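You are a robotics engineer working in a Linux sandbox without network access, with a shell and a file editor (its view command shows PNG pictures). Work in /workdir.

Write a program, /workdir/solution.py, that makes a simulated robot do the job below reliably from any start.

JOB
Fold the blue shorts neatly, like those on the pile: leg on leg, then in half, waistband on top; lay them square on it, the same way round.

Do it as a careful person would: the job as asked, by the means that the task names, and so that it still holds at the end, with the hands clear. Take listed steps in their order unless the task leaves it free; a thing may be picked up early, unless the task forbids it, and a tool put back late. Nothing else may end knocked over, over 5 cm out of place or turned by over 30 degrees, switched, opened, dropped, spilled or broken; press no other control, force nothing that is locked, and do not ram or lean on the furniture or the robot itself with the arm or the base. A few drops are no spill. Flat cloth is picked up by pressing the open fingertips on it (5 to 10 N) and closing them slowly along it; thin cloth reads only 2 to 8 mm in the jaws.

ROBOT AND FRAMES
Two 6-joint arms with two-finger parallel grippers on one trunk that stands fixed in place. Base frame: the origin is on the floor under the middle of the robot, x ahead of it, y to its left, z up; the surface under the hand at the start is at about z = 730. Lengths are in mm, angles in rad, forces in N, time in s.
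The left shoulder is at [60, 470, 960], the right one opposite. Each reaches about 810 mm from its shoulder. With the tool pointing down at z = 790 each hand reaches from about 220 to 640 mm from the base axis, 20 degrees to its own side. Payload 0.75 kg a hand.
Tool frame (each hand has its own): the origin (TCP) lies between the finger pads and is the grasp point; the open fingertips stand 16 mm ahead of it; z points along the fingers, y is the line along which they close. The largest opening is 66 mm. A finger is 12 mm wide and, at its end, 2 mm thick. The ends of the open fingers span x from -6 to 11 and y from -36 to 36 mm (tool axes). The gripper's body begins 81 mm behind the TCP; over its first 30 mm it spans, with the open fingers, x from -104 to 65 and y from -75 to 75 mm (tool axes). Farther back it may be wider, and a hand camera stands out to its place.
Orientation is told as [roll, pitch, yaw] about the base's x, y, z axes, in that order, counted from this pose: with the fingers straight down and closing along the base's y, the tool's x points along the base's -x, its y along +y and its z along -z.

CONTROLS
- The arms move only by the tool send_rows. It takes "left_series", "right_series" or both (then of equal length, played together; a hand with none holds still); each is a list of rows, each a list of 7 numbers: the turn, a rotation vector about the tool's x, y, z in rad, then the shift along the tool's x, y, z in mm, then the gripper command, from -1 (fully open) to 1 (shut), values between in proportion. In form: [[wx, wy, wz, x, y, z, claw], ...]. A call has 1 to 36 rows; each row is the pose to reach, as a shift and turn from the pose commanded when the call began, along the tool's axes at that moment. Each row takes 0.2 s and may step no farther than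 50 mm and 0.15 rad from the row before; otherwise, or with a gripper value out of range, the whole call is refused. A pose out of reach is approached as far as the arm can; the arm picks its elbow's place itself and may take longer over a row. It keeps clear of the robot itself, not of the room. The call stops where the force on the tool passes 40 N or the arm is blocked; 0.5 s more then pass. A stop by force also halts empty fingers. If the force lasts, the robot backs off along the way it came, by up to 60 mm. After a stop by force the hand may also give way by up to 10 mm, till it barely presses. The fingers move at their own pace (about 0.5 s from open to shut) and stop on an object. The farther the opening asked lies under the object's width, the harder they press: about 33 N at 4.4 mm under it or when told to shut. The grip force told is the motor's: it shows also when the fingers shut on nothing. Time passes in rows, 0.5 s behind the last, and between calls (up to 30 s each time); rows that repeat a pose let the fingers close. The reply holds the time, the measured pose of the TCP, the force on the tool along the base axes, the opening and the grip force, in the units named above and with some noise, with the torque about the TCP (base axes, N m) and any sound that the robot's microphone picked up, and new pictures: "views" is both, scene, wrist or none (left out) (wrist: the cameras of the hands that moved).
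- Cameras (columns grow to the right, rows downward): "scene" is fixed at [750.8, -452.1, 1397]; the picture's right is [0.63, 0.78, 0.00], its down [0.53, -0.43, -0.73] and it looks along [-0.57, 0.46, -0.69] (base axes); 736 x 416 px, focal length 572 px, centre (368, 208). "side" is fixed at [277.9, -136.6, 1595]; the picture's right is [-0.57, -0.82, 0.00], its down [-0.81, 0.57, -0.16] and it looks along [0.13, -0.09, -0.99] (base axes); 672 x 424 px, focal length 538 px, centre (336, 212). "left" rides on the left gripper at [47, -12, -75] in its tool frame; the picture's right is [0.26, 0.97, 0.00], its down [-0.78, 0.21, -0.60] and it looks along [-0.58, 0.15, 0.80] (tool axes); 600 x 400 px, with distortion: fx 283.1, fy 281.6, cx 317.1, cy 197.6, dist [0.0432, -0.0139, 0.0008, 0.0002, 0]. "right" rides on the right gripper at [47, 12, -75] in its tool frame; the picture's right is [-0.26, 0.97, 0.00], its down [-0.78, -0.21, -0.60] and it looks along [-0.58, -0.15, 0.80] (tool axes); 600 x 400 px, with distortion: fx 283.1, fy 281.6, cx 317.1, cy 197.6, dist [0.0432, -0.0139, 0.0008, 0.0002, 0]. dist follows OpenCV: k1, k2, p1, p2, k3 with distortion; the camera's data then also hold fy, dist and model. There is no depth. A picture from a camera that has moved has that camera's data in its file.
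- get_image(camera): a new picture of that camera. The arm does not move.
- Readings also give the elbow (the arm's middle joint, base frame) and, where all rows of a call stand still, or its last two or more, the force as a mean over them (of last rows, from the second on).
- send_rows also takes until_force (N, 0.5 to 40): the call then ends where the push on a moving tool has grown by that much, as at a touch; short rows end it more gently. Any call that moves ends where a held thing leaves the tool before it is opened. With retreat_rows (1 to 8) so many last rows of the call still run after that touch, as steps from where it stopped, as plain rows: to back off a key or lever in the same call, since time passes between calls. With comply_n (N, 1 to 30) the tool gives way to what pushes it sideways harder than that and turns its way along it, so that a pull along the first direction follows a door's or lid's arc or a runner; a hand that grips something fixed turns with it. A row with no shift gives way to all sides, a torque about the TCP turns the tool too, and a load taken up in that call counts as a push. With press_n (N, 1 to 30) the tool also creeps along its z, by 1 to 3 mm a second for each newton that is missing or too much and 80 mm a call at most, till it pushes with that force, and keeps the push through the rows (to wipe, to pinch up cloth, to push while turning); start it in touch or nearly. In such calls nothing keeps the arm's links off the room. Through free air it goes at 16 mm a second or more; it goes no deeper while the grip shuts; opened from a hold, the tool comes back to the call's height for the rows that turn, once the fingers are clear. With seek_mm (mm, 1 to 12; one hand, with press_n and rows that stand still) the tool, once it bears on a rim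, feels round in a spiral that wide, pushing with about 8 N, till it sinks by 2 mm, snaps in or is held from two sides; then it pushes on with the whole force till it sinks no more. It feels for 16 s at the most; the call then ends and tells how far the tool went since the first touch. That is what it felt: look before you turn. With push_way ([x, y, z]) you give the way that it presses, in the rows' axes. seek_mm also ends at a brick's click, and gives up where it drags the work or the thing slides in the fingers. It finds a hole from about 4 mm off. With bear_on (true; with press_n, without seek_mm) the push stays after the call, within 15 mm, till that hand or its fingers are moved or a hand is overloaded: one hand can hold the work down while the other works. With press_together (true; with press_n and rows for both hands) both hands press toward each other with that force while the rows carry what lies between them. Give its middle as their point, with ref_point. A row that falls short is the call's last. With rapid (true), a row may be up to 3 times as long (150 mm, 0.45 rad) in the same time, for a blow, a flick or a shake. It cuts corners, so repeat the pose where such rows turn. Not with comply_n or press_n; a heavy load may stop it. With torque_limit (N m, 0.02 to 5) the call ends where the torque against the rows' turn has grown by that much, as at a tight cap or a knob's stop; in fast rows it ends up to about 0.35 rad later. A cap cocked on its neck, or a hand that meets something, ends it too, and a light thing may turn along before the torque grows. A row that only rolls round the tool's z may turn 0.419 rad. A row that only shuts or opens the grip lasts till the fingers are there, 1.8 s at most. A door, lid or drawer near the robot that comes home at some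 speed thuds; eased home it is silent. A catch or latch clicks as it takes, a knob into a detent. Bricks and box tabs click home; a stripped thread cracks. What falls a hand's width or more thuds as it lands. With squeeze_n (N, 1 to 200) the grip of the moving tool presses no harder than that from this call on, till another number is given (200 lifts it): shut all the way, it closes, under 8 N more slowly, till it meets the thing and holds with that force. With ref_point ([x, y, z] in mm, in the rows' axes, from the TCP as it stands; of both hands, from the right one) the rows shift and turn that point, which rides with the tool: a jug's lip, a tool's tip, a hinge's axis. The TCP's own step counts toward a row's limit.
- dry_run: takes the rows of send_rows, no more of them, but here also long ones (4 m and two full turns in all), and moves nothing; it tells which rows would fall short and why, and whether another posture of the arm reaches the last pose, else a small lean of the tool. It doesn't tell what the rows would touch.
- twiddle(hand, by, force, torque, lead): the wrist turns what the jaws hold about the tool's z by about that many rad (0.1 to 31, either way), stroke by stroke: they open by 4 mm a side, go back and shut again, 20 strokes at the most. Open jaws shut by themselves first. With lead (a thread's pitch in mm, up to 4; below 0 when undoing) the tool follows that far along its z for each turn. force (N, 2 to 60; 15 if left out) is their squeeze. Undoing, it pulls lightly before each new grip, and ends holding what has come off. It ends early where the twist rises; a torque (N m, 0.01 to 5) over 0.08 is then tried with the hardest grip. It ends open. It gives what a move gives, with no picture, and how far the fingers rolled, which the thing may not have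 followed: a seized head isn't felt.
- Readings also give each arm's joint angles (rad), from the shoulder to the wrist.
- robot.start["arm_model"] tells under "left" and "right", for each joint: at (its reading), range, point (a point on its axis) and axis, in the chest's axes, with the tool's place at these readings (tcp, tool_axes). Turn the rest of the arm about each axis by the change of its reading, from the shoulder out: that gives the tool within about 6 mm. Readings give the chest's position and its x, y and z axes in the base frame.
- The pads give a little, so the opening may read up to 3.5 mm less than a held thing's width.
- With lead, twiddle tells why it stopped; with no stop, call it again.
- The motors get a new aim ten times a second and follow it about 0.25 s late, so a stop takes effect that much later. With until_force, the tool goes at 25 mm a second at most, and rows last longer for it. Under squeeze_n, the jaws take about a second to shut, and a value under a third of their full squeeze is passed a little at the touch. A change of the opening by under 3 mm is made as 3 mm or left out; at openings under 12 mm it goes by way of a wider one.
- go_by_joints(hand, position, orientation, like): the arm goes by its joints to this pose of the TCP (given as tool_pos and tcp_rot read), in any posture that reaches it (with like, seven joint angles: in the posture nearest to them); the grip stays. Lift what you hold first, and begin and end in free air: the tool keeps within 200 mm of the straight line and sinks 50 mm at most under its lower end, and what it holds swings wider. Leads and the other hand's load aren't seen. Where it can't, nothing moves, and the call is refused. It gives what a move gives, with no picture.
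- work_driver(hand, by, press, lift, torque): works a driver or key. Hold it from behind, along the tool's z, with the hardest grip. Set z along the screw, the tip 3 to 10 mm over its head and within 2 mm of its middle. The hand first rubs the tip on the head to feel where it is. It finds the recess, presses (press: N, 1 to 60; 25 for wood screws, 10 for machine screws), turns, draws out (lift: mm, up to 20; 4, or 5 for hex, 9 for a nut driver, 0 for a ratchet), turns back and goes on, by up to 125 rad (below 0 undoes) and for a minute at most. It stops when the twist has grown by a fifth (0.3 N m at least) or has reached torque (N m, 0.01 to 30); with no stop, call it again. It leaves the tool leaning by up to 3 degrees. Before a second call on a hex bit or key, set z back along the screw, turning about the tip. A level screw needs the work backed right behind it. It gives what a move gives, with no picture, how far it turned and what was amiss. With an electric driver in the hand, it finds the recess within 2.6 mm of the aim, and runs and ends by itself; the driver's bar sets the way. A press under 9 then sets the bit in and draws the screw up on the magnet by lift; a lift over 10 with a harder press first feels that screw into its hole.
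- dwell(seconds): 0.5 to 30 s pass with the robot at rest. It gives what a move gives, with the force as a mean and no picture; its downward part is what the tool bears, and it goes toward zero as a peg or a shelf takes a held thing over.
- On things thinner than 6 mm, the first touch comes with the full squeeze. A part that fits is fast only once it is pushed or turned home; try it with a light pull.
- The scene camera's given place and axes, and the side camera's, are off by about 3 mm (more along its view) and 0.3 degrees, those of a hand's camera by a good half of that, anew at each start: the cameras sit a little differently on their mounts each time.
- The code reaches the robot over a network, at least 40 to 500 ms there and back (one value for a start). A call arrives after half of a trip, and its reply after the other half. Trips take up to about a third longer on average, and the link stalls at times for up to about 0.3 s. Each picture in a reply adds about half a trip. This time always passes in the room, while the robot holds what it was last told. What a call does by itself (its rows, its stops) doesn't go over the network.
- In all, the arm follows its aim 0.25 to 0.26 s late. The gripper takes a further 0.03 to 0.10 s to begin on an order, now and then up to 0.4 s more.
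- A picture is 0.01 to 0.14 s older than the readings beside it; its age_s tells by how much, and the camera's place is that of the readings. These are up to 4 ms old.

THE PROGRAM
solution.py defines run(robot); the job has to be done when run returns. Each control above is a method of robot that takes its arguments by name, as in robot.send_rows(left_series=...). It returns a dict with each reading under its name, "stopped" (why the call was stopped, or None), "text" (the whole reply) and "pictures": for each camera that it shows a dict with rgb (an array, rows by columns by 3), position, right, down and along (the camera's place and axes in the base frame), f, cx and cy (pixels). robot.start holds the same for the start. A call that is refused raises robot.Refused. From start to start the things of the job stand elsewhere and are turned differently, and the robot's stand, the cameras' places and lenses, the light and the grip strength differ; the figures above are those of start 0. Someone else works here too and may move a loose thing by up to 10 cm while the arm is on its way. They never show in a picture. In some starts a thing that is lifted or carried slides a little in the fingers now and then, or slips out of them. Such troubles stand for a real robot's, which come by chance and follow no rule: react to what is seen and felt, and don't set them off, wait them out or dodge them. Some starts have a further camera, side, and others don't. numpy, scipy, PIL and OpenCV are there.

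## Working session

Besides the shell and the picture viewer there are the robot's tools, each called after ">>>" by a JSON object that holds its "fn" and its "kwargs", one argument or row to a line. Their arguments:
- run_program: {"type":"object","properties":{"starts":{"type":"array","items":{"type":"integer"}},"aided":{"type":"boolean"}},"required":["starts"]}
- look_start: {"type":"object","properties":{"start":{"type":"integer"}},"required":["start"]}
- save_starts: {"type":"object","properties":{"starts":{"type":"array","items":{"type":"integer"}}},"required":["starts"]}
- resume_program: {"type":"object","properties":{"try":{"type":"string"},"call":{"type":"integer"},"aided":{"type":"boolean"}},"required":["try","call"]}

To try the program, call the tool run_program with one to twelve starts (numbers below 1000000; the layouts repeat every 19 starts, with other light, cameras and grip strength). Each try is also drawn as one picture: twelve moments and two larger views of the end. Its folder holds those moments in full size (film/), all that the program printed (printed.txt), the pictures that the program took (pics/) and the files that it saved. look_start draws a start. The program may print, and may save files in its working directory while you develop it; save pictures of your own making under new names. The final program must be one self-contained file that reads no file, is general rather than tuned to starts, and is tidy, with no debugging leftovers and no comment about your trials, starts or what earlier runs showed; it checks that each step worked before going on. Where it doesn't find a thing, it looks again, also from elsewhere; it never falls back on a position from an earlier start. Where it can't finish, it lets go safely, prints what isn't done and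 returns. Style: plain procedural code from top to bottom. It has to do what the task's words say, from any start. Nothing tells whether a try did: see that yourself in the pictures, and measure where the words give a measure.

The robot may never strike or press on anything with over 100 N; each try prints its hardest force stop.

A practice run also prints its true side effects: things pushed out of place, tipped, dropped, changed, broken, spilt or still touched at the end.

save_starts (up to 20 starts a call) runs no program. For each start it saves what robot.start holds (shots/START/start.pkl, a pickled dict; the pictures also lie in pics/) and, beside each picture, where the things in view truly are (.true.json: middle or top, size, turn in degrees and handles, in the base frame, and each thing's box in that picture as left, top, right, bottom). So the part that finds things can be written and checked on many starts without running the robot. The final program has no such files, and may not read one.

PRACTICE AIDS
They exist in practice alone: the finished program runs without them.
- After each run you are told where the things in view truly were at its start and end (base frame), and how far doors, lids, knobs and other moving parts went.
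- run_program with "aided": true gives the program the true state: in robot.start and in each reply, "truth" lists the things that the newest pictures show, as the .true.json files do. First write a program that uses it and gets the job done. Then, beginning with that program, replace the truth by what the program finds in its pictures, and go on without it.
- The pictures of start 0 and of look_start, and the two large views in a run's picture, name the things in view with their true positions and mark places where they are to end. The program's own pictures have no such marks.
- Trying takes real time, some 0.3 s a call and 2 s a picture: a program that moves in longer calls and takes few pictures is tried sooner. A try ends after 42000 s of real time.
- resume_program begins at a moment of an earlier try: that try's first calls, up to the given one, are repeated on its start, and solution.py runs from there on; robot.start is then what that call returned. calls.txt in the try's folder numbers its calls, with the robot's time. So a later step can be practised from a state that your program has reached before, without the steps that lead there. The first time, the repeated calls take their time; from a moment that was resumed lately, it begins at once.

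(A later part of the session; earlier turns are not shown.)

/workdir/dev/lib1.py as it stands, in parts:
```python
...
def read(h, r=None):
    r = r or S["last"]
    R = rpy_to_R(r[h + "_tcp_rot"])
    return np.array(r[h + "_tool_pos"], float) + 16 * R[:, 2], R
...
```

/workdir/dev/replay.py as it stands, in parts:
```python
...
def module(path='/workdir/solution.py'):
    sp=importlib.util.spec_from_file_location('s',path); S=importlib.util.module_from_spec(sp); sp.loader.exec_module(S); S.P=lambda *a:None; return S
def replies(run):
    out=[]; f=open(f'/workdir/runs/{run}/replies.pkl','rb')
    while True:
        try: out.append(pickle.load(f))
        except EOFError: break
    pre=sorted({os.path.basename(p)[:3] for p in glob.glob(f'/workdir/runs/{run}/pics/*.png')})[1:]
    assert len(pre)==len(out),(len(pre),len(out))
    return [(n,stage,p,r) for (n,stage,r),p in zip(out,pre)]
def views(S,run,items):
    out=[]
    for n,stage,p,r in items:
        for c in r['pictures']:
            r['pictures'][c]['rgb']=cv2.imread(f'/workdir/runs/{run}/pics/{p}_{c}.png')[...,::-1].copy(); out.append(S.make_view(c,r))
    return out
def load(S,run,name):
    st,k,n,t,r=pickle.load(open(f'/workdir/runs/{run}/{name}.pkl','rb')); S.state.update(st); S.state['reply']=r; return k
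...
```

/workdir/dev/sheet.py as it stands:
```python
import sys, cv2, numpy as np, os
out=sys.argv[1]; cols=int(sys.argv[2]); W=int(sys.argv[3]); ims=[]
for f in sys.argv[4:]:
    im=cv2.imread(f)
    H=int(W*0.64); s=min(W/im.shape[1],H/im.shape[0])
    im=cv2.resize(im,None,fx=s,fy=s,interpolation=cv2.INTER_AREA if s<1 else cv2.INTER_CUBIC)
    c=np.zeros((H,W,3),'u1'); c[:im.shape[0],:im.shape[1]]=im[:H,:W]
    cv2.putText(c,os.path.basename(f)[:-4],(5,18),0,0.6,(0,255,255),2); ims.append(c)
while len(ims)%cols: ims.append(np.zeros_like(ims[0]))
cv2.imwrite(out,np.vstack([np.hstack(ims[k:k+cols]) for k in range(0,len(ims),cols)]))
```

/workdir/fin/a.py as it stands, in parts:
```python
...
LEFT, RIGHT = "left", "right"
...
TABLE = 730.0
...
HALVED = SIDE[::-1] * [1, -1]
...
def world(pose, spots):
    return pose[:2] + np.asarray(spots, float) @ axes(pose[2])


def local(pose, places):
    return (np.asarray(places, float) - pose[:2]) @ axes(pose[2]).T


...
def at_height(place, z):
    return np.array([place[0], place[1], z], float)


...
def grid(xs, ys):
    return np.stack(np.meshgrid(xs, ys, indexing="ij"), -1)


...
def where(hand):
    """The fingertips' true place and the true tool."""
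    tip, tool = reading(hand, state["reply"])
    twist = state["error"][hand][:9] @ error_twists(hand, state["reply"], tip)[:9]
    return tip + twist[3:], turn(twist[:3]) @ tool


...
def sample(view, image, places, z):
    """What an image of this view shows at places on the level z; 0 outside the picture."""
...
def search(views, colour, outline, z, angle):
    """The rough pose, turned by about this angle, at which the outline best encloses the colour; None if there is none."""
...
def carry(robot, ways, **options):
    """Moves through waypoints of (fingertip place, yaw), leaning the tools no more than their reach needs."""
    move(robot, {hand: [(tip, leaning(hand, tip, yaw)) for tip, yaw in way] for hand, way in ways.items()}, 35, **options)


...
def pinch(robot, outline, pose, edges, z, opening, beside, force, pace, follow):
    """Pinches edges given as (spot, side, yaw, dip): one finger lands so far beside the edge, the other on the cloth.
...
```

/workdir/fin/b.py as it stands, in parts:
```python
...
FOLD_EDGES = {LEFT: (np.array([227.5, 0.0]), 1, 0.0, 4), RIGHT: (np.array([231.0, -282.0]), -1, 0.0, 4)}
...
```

```bash
cd /workdir; cut -c1-330 runs/036_start206/log.txt; ls runs/036_start206/pics
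```

```text
VARIANT {'src': '035_start206', 'stage': 'fetched', 'code': 'x2.py', 'FOLD_GRIPS': [[46.0, -16], [54.0, 10], [60.0, 11]]}
[1] hover<pinch<lift_fold_line<lay t=133.7 real=856 | l [457 246 757] d=[-3  5 -1] tilt=5 roll=-4.8 Fz=3.4 w=47.8/0 | r [470  25 750] d=[  2 -13  -8] tilt=43 roll=11.4 Fz=3.4 w=45.8/0
      T blue shorts [[246, -37, 752], [238, -36, 732], [698, 100, 733], [711, 105, 754]] neck [694 291 739] top 759.0
      T folded red  [405.0, -224.0, 754.0] 5.0
      T folded grey [398.0, -231.0, 738.0] 4.0
offset left [ -6.8 -10.6]
offset right [-6.7  7.6]
[2] settle<pinch<lift_fold_line<la t=135.9 real=874 | l [465 230 761] d=[ 4 -2  3] tilt=5 roll=-5.2 Fz=2.6 w=47.8/0 | r [468  44 755] d=[ 0 -2 -3] tilt=44 roll=9.9 Fz=3.7 w=45.8/0
      T blue shorts [[245, -36, 753], [238, -36, 732], [698, 100, 733], [711, 105, 754]] neck [694 291 739] top 759.0
[3] settle<pinch<lift_fold_line<la t=137.5 real=900 | l [460 232 758] d=[0 0 0] tilt=5 roll=-4.6 Fz=2.4 w=47.8/0
[4] touch<pinch<lift_fold_line<lay t=139.3 real=934 | l [461 229 736] d=[ 1 -2 -3] tilt=5 roll=-5.1 Fz=9.9 w=44.9/1 | r [476  53 742] d=[ 8  6 17] tilt=46 roll=10.4 Fz=10.8 w=45.6/0
      T blue shorts [[254, -38, 757], [239, -37, 733], [698, 100, 733], [711, 105, 754]] neck [696 291 738] top 759.0
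[5] shut<pinch<lift_fold_line<lay_ t=141.1 real=971 | l [466 212 735] d=[ 5  1 -4] tilt=5 roll=-5.1 Fz=10.3 w=3.4/31 | r [480  69 739] d=[12  1 14] tilt=46 roll=11.0 Fz=13.1 w=3.6/31
      T blue shorts [[273, -42, 755], [253, -39, 733], [697, 100, 733], [707, 100, 754]] neck [691 291 743] top 766.0
[6] has_both_legs<lift_fold_line<l t=142.9 real=1011 | r [479 112 816] d=[0 3 1] tilt=34 roll=25.9 Fz=0.9 w=3.4/31
      T blue shorts [[326, -29, 756], [254, -38, 733], [695, 98, 734], [692, 96, 753]] neck [692 289 744] top 836.0
LEFTBEHIND 0.54 [[0, 1, 1, 1, 1, 0, 0, 0, 1, 1], [0, 0, 1, 1, 1, 1, 0, 0, 0, 0], [0, 0, 1, 1, 1, 1, 1, 0, 0, 0], [0, 0, 1, 1, 1, 1, 1, 0, 0, 0], [0, 0, 0, 1, 1, 1, 1, 1, 1, 0]]
[7] lift_fold_line<lay_on_pile<<mo t=144.4 real=1039 | l [465 211 741] d=[-2 -1 -1] tilt=0 roll=-0.1 Fz=1.5 w=2.4/31 | r [480  77 751] d=[0 8 9] tilt=28 roll=21.3 Fz=2.4 w=3.4/30
      T blue shorts [[320, -35, 756], [247, -39, 733], [697, 100, 734], [694, 95, 749]] neck [689 289 745] top 776.0
[8] release<lift_fold_line<lay_on_ t=146.6 real=1072 | l [458 257 807] d=[ -7   0 -20] tilt=2 roll=1.0 Fz=-2.9 w=50.2/0 | r [473  38 800] d=[ -7  -1 -27] tilt=25 roll=19.0 Fz=-3.2 w=50.4/0
      T blue shorts [[298, -44, 754], [226, -37, 733], [699, 96, 733], [696, 91, 749]] neck [688 284 741] top 769.0
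[9] shoot<look<locate<lift_fold_li t=149.0 real=1082 | l [ 382  368 1013] d=[ 2 -2 -7] tilt=5 roll=2.0 Fz=1.3 w=66.0/0 | r [ 376  -69 1004] d=[ -4  11 -16] tilt=7 roll=-1.1 Fz=-1.7 w=63.6/0
mismatch blue 0.013 locate
SEEN locate blue [231.6 273.8   0.7] corners [[63.0, -319.0], [-9.0, -311.0], [465.0, -183.0], [462.0, -188.0]]
[12] hover<pinch<lift_fold_line<lay t=152.7 real=1099 | l [456 260 757] d=[-3  1 -1] tilt=4 roll=-3.8 Fz=2.7 w=53.8/0 | r [465  13 759] d=[-1  1  1] tilt=32 roll=3.3 Fz=2.5 w=55.4/0
      T blue shorts [[298, -44, 754], [226, -37, 733], [699, 96, 733], [696, 91, 749]] neck [688 284 741] top 768.0
offset left [31.3 -6.3]
offset right [-13.8   1.3]
[13] settle<pinch<lift_fold_line<la t=154.6 real=1126 | l [461 253 759] d=[2 0 1] tilt=4 roll=-4.4 Fz=1.7 w=53.8/0
[14] touch<pinch<lift_fold_line<lay t=156.4 real=1164 | l [461 252 733] d=[ 1 -1 -7] tilt=5 roll=-4.5 Fz=14.0 w=54.0/1 | r [471  18 735] d=[5 3 6] tilt=33 roll=4.0 Fz=6.5 w=55.2/0
      T blue shorts [[301, -44, 754], [230, -39, 734], [699, 96, 733], [696, 91, 749]] neck [688 284 740] top 766.0
[15] shut<pinch<lift_fold_line<lay_ t=158.5 real=1208 | l [466 227 735] d=[ 6 -1 -4] tilt=5 roll=-5.0 Fz=11.1 w=4.6/6 | r [480  40 736] d=[15  1  7] tilt=33 roll=4.6 Fz=12.2 w=2.9/31
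      T blue shorts [[321, -46, 753], [257, -49, 733], [699, 97, 734], [696, 94, 749]] neck [685 285 746] top 770.0
[16] has_both_legs<lift_fold_line<l t=160.1 real=1247 | r [484  83 815] d=[5 2 0] tilt=27 roll=20.7 Fz=0.4 w=2.6/31
      T blue shorts [[371, -30, 738], [314, -42, 732], [699, 98, 734], [697, 94, 748]] neck [685 285 746] top 830.0
LEFTBEHIND 0.52 [[0, 0, 1, 1, 1, 1, 1, -1, -1, -1], [0, 0, 0, 1, 1, 1, 1, 1, 0, -1], [0, 0, 0, 1, 1, 1, 1, 1, 1, 1], [0, 0, 0, 1, 1, 1, 1, 1, 1, 1], [0, 0, 0, 0, 1, 1, 1, 1, 1, 1]]
[17] lift_fold_line<lay_on_pile<<mo t=161.6 real=1274 | l [466 226 739] d=[ 1 -2 -3] tilt=1 roll=-0.6 Fz=2.0 w=4.6/6 | r [487  47 753] d=[ 7  7 11] tilt=21 roll=15.4 Fz=2.4 w=2.6/32
      T blue shorts [[329, -52, 751], [274, -51, 733], [699, 98, 734], [697, 94, 748]] neck [685 286 744] top 775.0
[18] release<lift_fold_line<lay_on_ t=163.9 real=1307 | l [459 273 809] d=[ -6   0 -18] tilt=1 roll=0.6 Fz=-3.9 w=50.4/0 | r [480   8 800] d=[  0  -2 -27] tilt=18 roll=13.1 Fz=-4.7 w=50.2/0
      T blue shorts [[319, -52, 754], [264, -51, 733], [699, 98, 734], [697, 96, 751]] neck [688 287 739] top 773.0
[19] shoot<look<locate<lift_fold_li t=166.3 real=1313 | l [ 381  368 1011] d=[ 1 -2 -9] tilt=5 roll=1.9 Fz=-1.9 w=63.4/0 | r [ 381  -69 1007] d=[  1  11 -13] tilt=7 roll=-1.3 Fz=-4.7 w=66.0/0
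mismatch blue 0.013 locate
SEEN locate blue [234.7 261.2   4.6] corners [[59.0, -319.0], [4.0, -314.0], [450.0, -200.0], [448.0, -202.0]]
[22] hover<pinch<lift_fold_line<lay t=170.1 real=1325 | l [458 260 755] d=[-5  0 -3] tilt=4 roll=-3.9 Fz=2.7 w=60.5/0 | r [493  13 758] d=[ 7 -5  0] tilt=43 roll=3.8 Fz=3.0 w=58.8/0
offset left [ -5.6 -16.4]
offset right [ 9.1 16.4]
[23] settle<pinch<lift_fold_line<la t=172.2 real=1339 | l [467 246 760] d=[3 2 2] tilt=4 roll=-4.0 Fz=3.0 w=60.5/0 | r [485  29 758] d=[ 0 -2  0] tilt=43 roll=3.7 Fz=3.4 w=58.8/0
      T blue shorts [[319, -52, 754], [264, -51, 733], [699, 98, 734], [697, 96, 751]] neck [688 287 739] top 774.0
[24] settle<pinch<lift_fold_line<la t=173.9 real=1343 | l [466 244 757] d=[ 2 -1 -1] tilt=4 roll=-4.1 Fz=2.3 w=60.5/0
[25] touch<pinch<lift_fold_line<lay t=175.7 real=1380 | l [466 243 733] d=[ 2 -2 -7] tilt=4 roll=-4.1 Fz=12.8 w=60.7/1 | r [492  36 737] d=[ 7  5 11] tilt=44 roll=4.9 Fz=9.1 w=58.8/0
      T blue shorts [[321, -52, 756], [264, -51, 733], [699, 98, 734], [697, 96, 751]] neck [691 287 739] top 767.0
[26] shut<pinch<lift_fold_line<lay_ t=177.5 real=1428 | l [475 217 734] d=[ 8 -1 -6] tilt=5 roll=-4.7 Fz=12.2 w=5.3/15 | r [496  57 739] d=[14 -1 13] tilt=45 roll=4.9 Fz=12.5 w=4.3/17
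      T blue shorts [[328, -45, 759], [275, -53, 734], [702, 101, 734], [701, 100, 750]] neck [686 292 739] top 776.0
      TEXT right hand out of reach, approached as far as the arm can: row 6 (row 6: joint 2 at its end (1 is at the shoulder); short by 3.0 mm and 0.0 rad)
PRINT The fingers may not have shut well: a move ended early (out of reach)
[27] has_both_legs<lift_fold_line<l t=179.6 real=1488 | r [487 100 796] d=[ -6   3 -19] tilt=32 roll=22.8 Fz=1.1 w=3.8/31
      T blue shorts [[361, -31, 755], [314, -45, 733], [702, 101, 735], [701, 101, 751]] neck [685 292 739] top 821.0
LEFTBEHIND 1.0 [[1, 1, 1, 1, 1, 1, 1, 1, 1, 1], [1, 1, 1, 1, 1, 1, 1, 1, 1, 1], [1, 1, 1, 1, 1, 1, 1, 1, 1, 1], [1, 1, 1, 1, 1, 1, 1, 1, 1, 1], [1, 1, 1, 1, 1, 1, 1, 1, 1, 1]]
[28] lift_fold_line<lay_on_pile<<mo t=180.9 real=1522 | l [470 215 735] d=[-4 -2 -7] tilt=1 roll=0.2 Fz=4.5 w=4.1/31 | r [486  71 737] d=[-11  14  -5] tilt=28 roll=20.2 Fz=8.9 w=3.8/31
      T blue shorts [[349, -41, 755], [292, -48, 733], [702, 102, 734], [701, 101, 751]] neck [683 293 739] top 778.0
[29] release<lift_fold_line<lay_on_ t=183.2 real=1567 | l [461 262 800] d=[-10   1 -27] tilt=3 roll=1.7 Fz=-3.8 w=49.7/0 | r [484  26 781] d=[-14   0 -46] tilt=24 roll=17.0 Fz=-3.8 w=49.9/0
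      T blue shorts [[320, -53, 755], [264, -52, 733], [704, 101, 734], [700, 104, 756]] neck [685 291 738] top 771.0
[30] shoot<look<locate<lift_fold_li t=185.6 real=1573 | l [ 383  368 1007] d=[  3  -2 -13] tilt=3 roll=1.9 Fz=-1.2 w=65.8/0 | r [374 -68 989] d=[ -6  12 -31] tilt=5 roll=-1.2 Fz=-4.2 w=63.8/0
mismatch blue 0.013 locate
SEEN locate blue [238.4 264.2   3.8] corners [[60.0, -322.0], [5.0, -317.0], [454.0, -194.0], [450.0, -190.0]]
PRINT FAILED the halved shorts couldn't be lifted
081_side.json
081_side.png
082_left.json
082_left.png
082_right.json
082_right.png
088_right.json
088_right.png
092_left.json
092_left.png
092_right.json
092_right.png
093_scene.json
093_scene.png
094_side.json
094_side.png
095_left.json
095_left.png
095_right.json
095_right.png
100_right.json
100_right.png
103_left.json
103_left.png
103_right.json
103_right.png
104_scene.json
104_scene.png
105_side.json
105_side.png
106_left.json
106_left.png
106_right.json
106_right.png
112_right.json
112_right.png
115_left.json
115_left.png
115_right.json
115_right.png
117_scene.json
117_scene.png
118_side.json
118_side.png
```

```bash
cd /workdir; d=runs/036_start206/pics; python dev/sheet.py pics/s.png 3 600 $d/082_right.png $d/088_right.png $d/092_right.png $d/095_right.png $d/100_right.png $d/103_right.png $d/106_right.png $d/112_right.png $d/115_right.png $d/094_side.png $d/105_side.png $d/118_side.png
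```

```text
(no output)
```

View /workdir/pics/s.png

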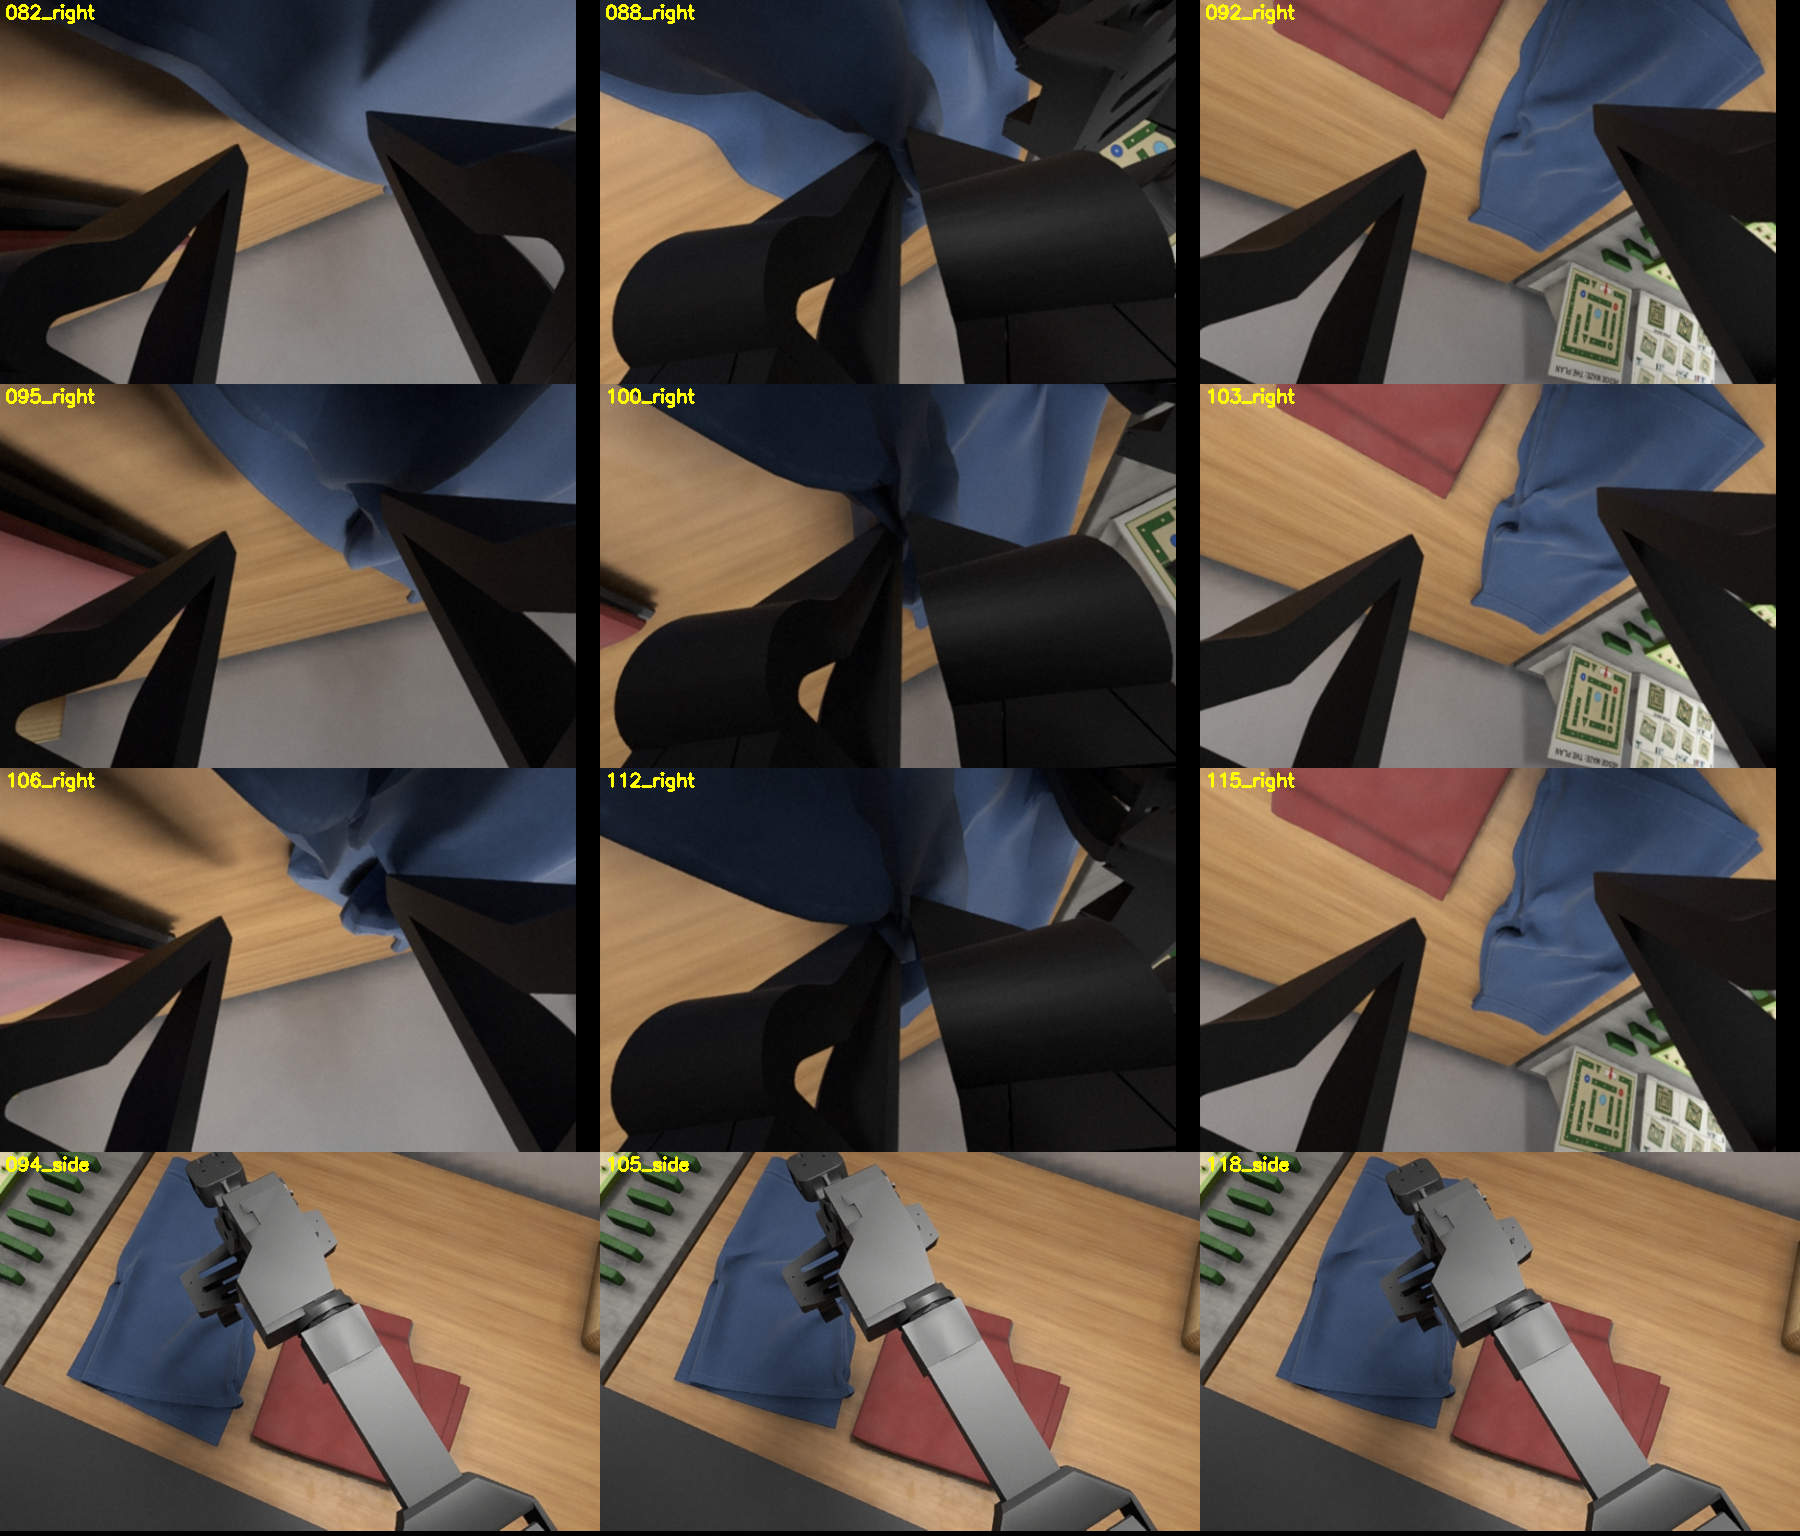

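```bash
cd /workdir; cat > dev/t_left.py <<'EOF'
import sys; sys.path.insert(0,'/workdir/dev'); import replay as R, numpy as np, cv2, os, re, pickle, glob
S=R.module(); tiles=[]
def reps(run):
    out=[]; f=open(f'/workdir/runs/{run}/replies.pkl','rb')
    while True:
        try: out.append(pickle.load(f))
        except EOFError: break
    pre=sorted({os.path.basename(p)[:3] for p in glob.glob(f'/workdir/runs/{run}/pics/*.png')})[-len(out):]
    return [(n,stage,p,r) for (n,stage,r),p in zip(out,pre)]
for arg in sys.argv[1:]:
    run,_,src=arg.partition(':'); k=R.load(S,src or run,'fetched'); halved=k['halved']
    L=open(f'/workdir/runs/{run}/log.txt').read().split('\n'); prev=None
    for l in L:
        if 'shut<pinch<lift_fold' in l: prev=np.array(re.search(r'\| r \[([^\]]*)\]',l).group(1).split(),float)
        m=re.match(r'\[(\d+)\] has_both_legs',l)
        if not m: continue
        it=[x for x in reps(run) if x[0]==int(m.group(1))]
        if not it: continue
        v=[v for v in R.views(S,run,it) if v['camera']=='right'][0]; im=it[0][3]['pictures']['right']['rgb']
        pose=np.r_[prev[:2],halved[2]]
        U=np.arange(-80,80,0.45); N=np.arange(70,-70,-0.45); g=S.grid(U,N).transpose(1,0,2)
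        top=np.dstack([S.sample(v,im[...,c],S.world(pose,g),733.) for c in (2,1,0)]).astype('u1').copy()
        for u in range(-60,80,20):
            for n in range(-60,70,20): cv2.circle(top,(int((u+80)/.45),int((70-n)/.45)),3 if u==n==0 else 1,(0,255,255),-1)
        w=re.search(r'\| r .*w=(\S+)',l).group(1)
        cv2.putText(top,f'{run}:{m.group(1)} {w}',(5,18),0,0.5,(0,255,255),1); tiles.append(top)
while len(tiles)%4: tiles.append(np.zeros_like(tiles[0]))
cv2.imwrite('/workdir/pics/s.png',np.vstack([np.hstack(tiles[k:k+4]) for k in range(0,len(tiles),4)]))
EOF
python dev/t_left.py 036_start206:035_start206
```

```text
(no output)
```

View /workdir/pics/s.png

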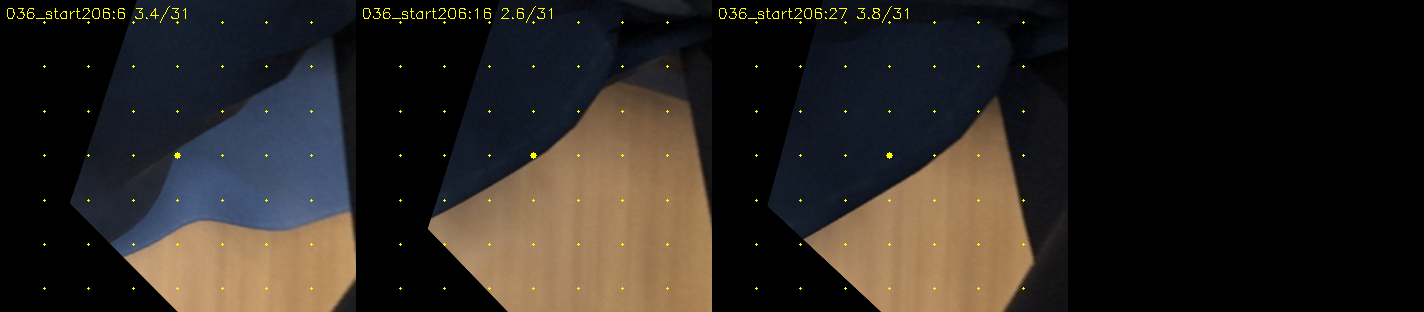

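```bash
cd /workdir; cat > fin/x3.py <<'EOF'
def has_both_legs(spot, up, inward):
    carry(robot, {RIGHT: [(at_height(world(halved, spot + [0, inward]), TABLE + up), halved[2])]}, hold=2, views="wrist")
for beside in BESIDE:
    pinch(robot, HALVED, halved, FOLD_EDGES, TABLE + 5, 46.0, beside, force=9, pace=8, follow=0.45) if False else None
def lift_fold_line():
    pinch(robot, HALVED, halved, {RIGHT: FOLD_EDGES[RIGHT]}, TABLE + 5, 46.0, BESIDE[0], force=9, pace=8, follow=0.45)
    spot = local(halved, where(RIGHT)[0][:2])
    for up, inward in ((30, 15), (45, 25), (60, 30), (80, 35)):
        has_both_legs(spot, up, inward)
lift_fold_line()
EOF
echo '[{"src":"035_start206","stage":"fetched","code":"x3.py","BESIDE":[9]},{"src":"035_start206","stage":"fetched","code":"x3.py","BESIDE":[-12]}]' > fin/queue.json
grep -h "shut<pinch<grip" runs/035_*/log.txt | sed -E 's/.*\| l .*w=([^ ]*) \| r .*w=(.*)/\1 \2/' | tr '\n' ';'
```

```text
7.6/30 0.0/24;[32] shut<pinch<grip_corners<fold_l t=74.9 real=1283 | r [ 277 -245  731] d=[ 1  3 -7] tilt=3 roll=-2.5 Fz=12.6 w=3.1/30;8.3/21 8.9/21;7.5/29 7.8/29;7.6/33 2.2/34;7.8/33 6.5/33;7.2/33 7.2/33;7.3/34 5.6/33;7.8/28 7.4/28;7.3/33 5.9/33;7.2/34 7.0/33;7.4/31 7.2/31;7.4/32 2.6/32;
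```

>>> {"fn": "resume_program", "kwargs": {
  "try": "035_start206",
  "call": 61,
  "aided": true
}}

```text
start 206: the program ran to its end; ended at 147 s after 9 calls; force stops 0; side effects: wash pile was pushed out of place; wash shorts is still touched; picture: runs/037_start206/film.png
truly, at the start (base frame, mm): blue shorts middle [428.0, -110.0, 733.0], its own corners (two of the hem, then the upper outer ends) [[190.0, 207.0, 736.0], [190.0, -427.0, 736.0], [670.0, -308.0, 737.0], [669.0, 85.0, 740.0]], the middle of its top edge [670.0, -110.0, 732.0], 100% lying open; folded red shorts middle [431.0, -660.0, 754.0], turned -87.0 degrees; folded grey shorts middle [423.0, -661.0, 738.0], turned -90.0 degrees
truly, at the end (base frame, mm): blue shorts middle [473.0, 150.0, 746.0], its own corners (two of the hem, then the upper outer ends) [[308.0, -33.0, 747.0], [297.0, -32.0, 732.0], [697.0, 99.0, 734.0], [711.0, 104.0, 753.0]], the middle of its top edge [697.0, 291.0, 738.0], 43% lying open; short hedge middle [355.0, 445.0, 746.0], turned -92.0 degrees; short hedge middle [407.0, 440.0, 746.0], turned -93.0 degrees; short hedge middle [459.0, 450.0, 746.0], turned -88.0 degrees; folded red shorts middle [405.0, -224.0, 754.0], turned -85.0 degrees; folded grey shorts middle [398.0, -231.0, 738.0], turned -86.0 degrees; short hedge middle [511.0, 442.0, 746.0], turned -88.0 degrees; short hedge middle [563.0, 452.0, 746.0], turned -91.0 degrees; short hedge middle [615.0, 445.0, 746.0], turned -88.0 degrees; maze board middle [475.0, 685.0, 745.0], turned -90.0 degrees
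```

>>> {"fn": "resume_program", "kwargs": {
  "try": "035_start206",
  "call": 61,
  "aided": true
}}

```text
start 206: the program ran to its end; ended at 147 s after 9 calls; force stops 0; side effects: wash pile was pushed out of place; wash shorts is still touched; picture: runs/038_start206/film.png
truly, at the start (base frame, mm): blue shorts middle [428.0, -110.0, 733.0], its own corners (two of the hem, then the upper outer ends) [[190.0, 207.0, 736.0], [190.0, -427.0, 736.0], [670.0, -308.0, 737.0], [669.0, 85.0, 740.0]], the middle of its top edge [670.0, -110.0, 732.0], 100% lying open; folded red shorts middle [431.0, -660.0, 754.0], turned -87.0 degrees; folded grey shorts middle [423.0, -661.0, 738.0], turned -90.0 degrees
truly, at the end (base frame, mm): blue shorts middle [471.0, 149.0, 741.0], its own corners (two of the hem, then the upper outer ends) [[316.0, -33.0, 753.0], [258.0, -40.0, 734.0], [695.0, 99.0, 734.0], [705.0, 101.0, 756.0]], the middle of its top edge [698.0, 290.0, 739.0], 47% lying open; short hedge middle [355.0, 445.0, 746.0], turned -92.0 degrees; short hedge middle [407.0, 440.0, 746.0], turned -93.0 degrees; short hedge middle [459.0, 450.0, 746.0], turned -88.0 degrees; short hedge middle [511.0, 442.0, 746.0], turned -88.0 degrees; folded red shorts middle [405.0, -224.0, 754.0], turned -85.0 degrees; folded grey shorts middle [398.0, -231.0, 738.0], turned -86.0 degrees; short hedge middle [563.0, 452.0, 746.0], turned -91.0 degrees; short hedge middle [615.0, 445.0, 746.0], turned -88.0 degrees; maze board middle [475.0, 685.0, 745.0], turned -90.0 degrees
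```

```bash
cd /workdir; cut -c1-250 runs/037_start206/log.txt runs/038_start206/log.txt | grep -v "T folded"; python dev/sheet.py pics/t.png 4 450 $(ls runs/037_start206/pics/*_right.png | tail -4) $(ls runs/038_start206/pics/*_right.png | tail -4)
```

```text
VARIANT {'src': '035_start206', 'stage': 'fetched', 'code': 'x3.py', 'BESIDE': [9]}
[1] hover<pinch<lift_fold_line<<mo t=133.7 real=50 | r [469   1 750] d=[  1 -12  -8] tilt=33 roll=5.7 Fz=3.0 w=45.8/0
      T blue shorts [[246, -37, 752], [238, -36, 732], [698, 100, 733], [711, 105, 754]] neck [694 291 739] top 759.0
offset right [-19.3   9.5]
[2] settle<pinch<lift_fold_line<<m t=135.7 real=116 | r [468  19 756] d=[ 0 -7 -2] tilt=34 roll=4.7 Fz=2.9 w=45.8/0
[3] settle<pinch<lift_fold_line<<m t=137.3 real=124 | r [469  26 757] d=[ 1  0 -1] tilt=34 roll=5.2 Fz=2.6 w=45.8/0
[4] touch<pinch<lift_fold_line<<mo t=139.2 real=205 | r [472  32 736] d=[4 6 7] tilt=35 roll=5.5 Fz=7.7 w=45.8/0
      T blue shorts [[246, -35, 755], [238, -36, 732], [698, 100, 733], [711, 105, 754]] neck [694 292 739] top 759.0
[5] shut<pinch<lift_fold_line<<mod t=140.8 real=316 | r [478  51 736] d=[10  4  8] tilt=35 roll=6.1 Fz=11.0 w=7.9/31
      T blue shorts [[261, -37, 757], [251, -41, 733], [697, 99, 734], [710, 103, 754]] neck [697 291 738] top 766.0
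[6] has_both_legs<lift_fold_line<< t=142.4 real=419 | r [479  69 759] d=[ 1  3 -1] tilt=25 roll=19.4 Fz=1.2 w=7.4/28
      T blue shorts [[274, -41, 754], [264, -41, 732], [697, 99, 733], [710, 103, 753]] neck [697 291 738] top 788.0
[7] has_both_legs<lift_fold_line<< t=143.8 real=498 | r [482  78 774] d=[ 4  2 -1] tilt=27 roll=20.8 Fz=0.3 w=7.2/28
      T blue shorts [[287, -40, 750], [275, -39, 732], [697, 99, 733], [710, 103, 753]] neck [697 291 738] top 802.0
[8] has_both_legs<lift_fold_line<< t=145.2 real=578 | r [479  83 785] d=[ 2  2 -5] tilt=27 roll=21.1 Fz=-0.2 w=7.2/28
      T blue shorts [[292, -38, 749], [281, -38, 732], [697, 99, 733], [710, 103, 753]] neck [697 291 738] top 813.0
[9] has_both_legs<lift_fold_line<< t=146.4 real=661 | r [479  90 808] d=[ 1  4 -2] tilt=28 roll=21.6 Fz=0.6 w=7.2/29
      T blue shorts [[308, -33, 747], [297, -32, 732], [697, 99, 734], [711, 104, 753]] neck [697 291 738] top 836.0
VARIANT {'src': '035_start206', 'stage': 'fetched', 'code': 'x3.py', 'BESIDE': [-12]}
[1] hover<pinch<lift_fold_line<<mo t=133.9 real=20 | r [470  21 750] d=[  2 -13  -8] tilt=38 roll=10.3 Fz=3.3 w=45.8/0
      T blue shorts [[246, -37, 752], [238, -36, 732], [698, 100, 733], [711, 105, 754]] neck [694 291 739] top 759.0
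offset right [-6.   9.2]
[2] settle<pinch<lift_fold_line<<m t=135.9 real=64 | r [468  39 756] d=[ 0 -5 -2] tilt=39 roll=9.6 Fz=3.2 w=45.8/0
      T blue shorts [[246, -36, 752], [238, -36, 732], [698, 100, 733], [711, 105, 754]] neck [694 291 739] top 759.0
[3] settle<pinch<lift_fold_line<<m t=137.5 real=162 | r [468  45 757] d=[ 0  1 -1] tilt=39 roll=9.7 Fz=2.8 w=45.8/0
      T blue shorts [[245, -36, 753], [238, -36, 732], [698, 100, 733], [711, 105, 754]] neck [694 291 739] top 759.0
[4] touch<pinch<lift_fold_line<<mo t=139.4 real=266 | r [476  53 742] d=[ 8  9 15] tilt=41 roll=10.4 Fz=10.6 w=45.6/0
      T blue shorts [[253, -38, 757], [239, -37, 733], [698, 100, 733], [711, 105, 754]] neck [695 292 738] top 759.0
[5] shut<pinch<lift_fold_line<<mod t=141.1 real=382 | r [481  70 739] d=[13  5 12] tilt=41 roll=10.6 Fz=13.0 w=4.3/31
      T blue shorts [[273, -42, 757], [255, -40, 733], [696, 99, 734], [708, 101, 753]] neck [698 290 739] top 763.0
[6] has_both_legs<lift_fold_line<< t=142.7 real=498 | r [483  90 762] d=[2 5 2] tilt=31 roll=23.7 Fz=2.2 w=3.8/31
      T blue shorts [[293, -43, 753], [259, -41, 733], [695, 99, 734], [707, 100, 754]] neck [698 290 739] top 781.0
[7] has_both_legs<lift_fold_line<< t=144.2 real=605 | r [485  99 776] d=[4 5 1] tilt=33 roll=25.0 Fz=0.7 w=3.8/31
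      T blue shorts [[304, -39, 754], [258, -40, 734], [695, 99, 734], [707, 101, 754]] neck [698 290 739] top 794.0
[8] has_both_legs<lift_fold_line<< t=145.5 real=665 | r [484 104 789] d=[ 3  5 -1] tilt=33 roll=25.3 Fz=0.7 w=3.8/31
      T blue shorts [[310, -36, 754], [258, -40, 734], [695, 99, 734], [707, 101, 755]] neck [698 290 739] top 805.0
[9] has_both_legs<lift_fold_line<< t=146.8 real=733 | r [482 108 802] d=[ 2  3 -8] tilt=33 roll=25.6 Fz=-0.1 w=3.8/31
      T blue shorts [[316, -33, 753], [258, -40, 734], [695, 99, 734], [706, 101, 756]] neck [698 290 739] top 817.0
```

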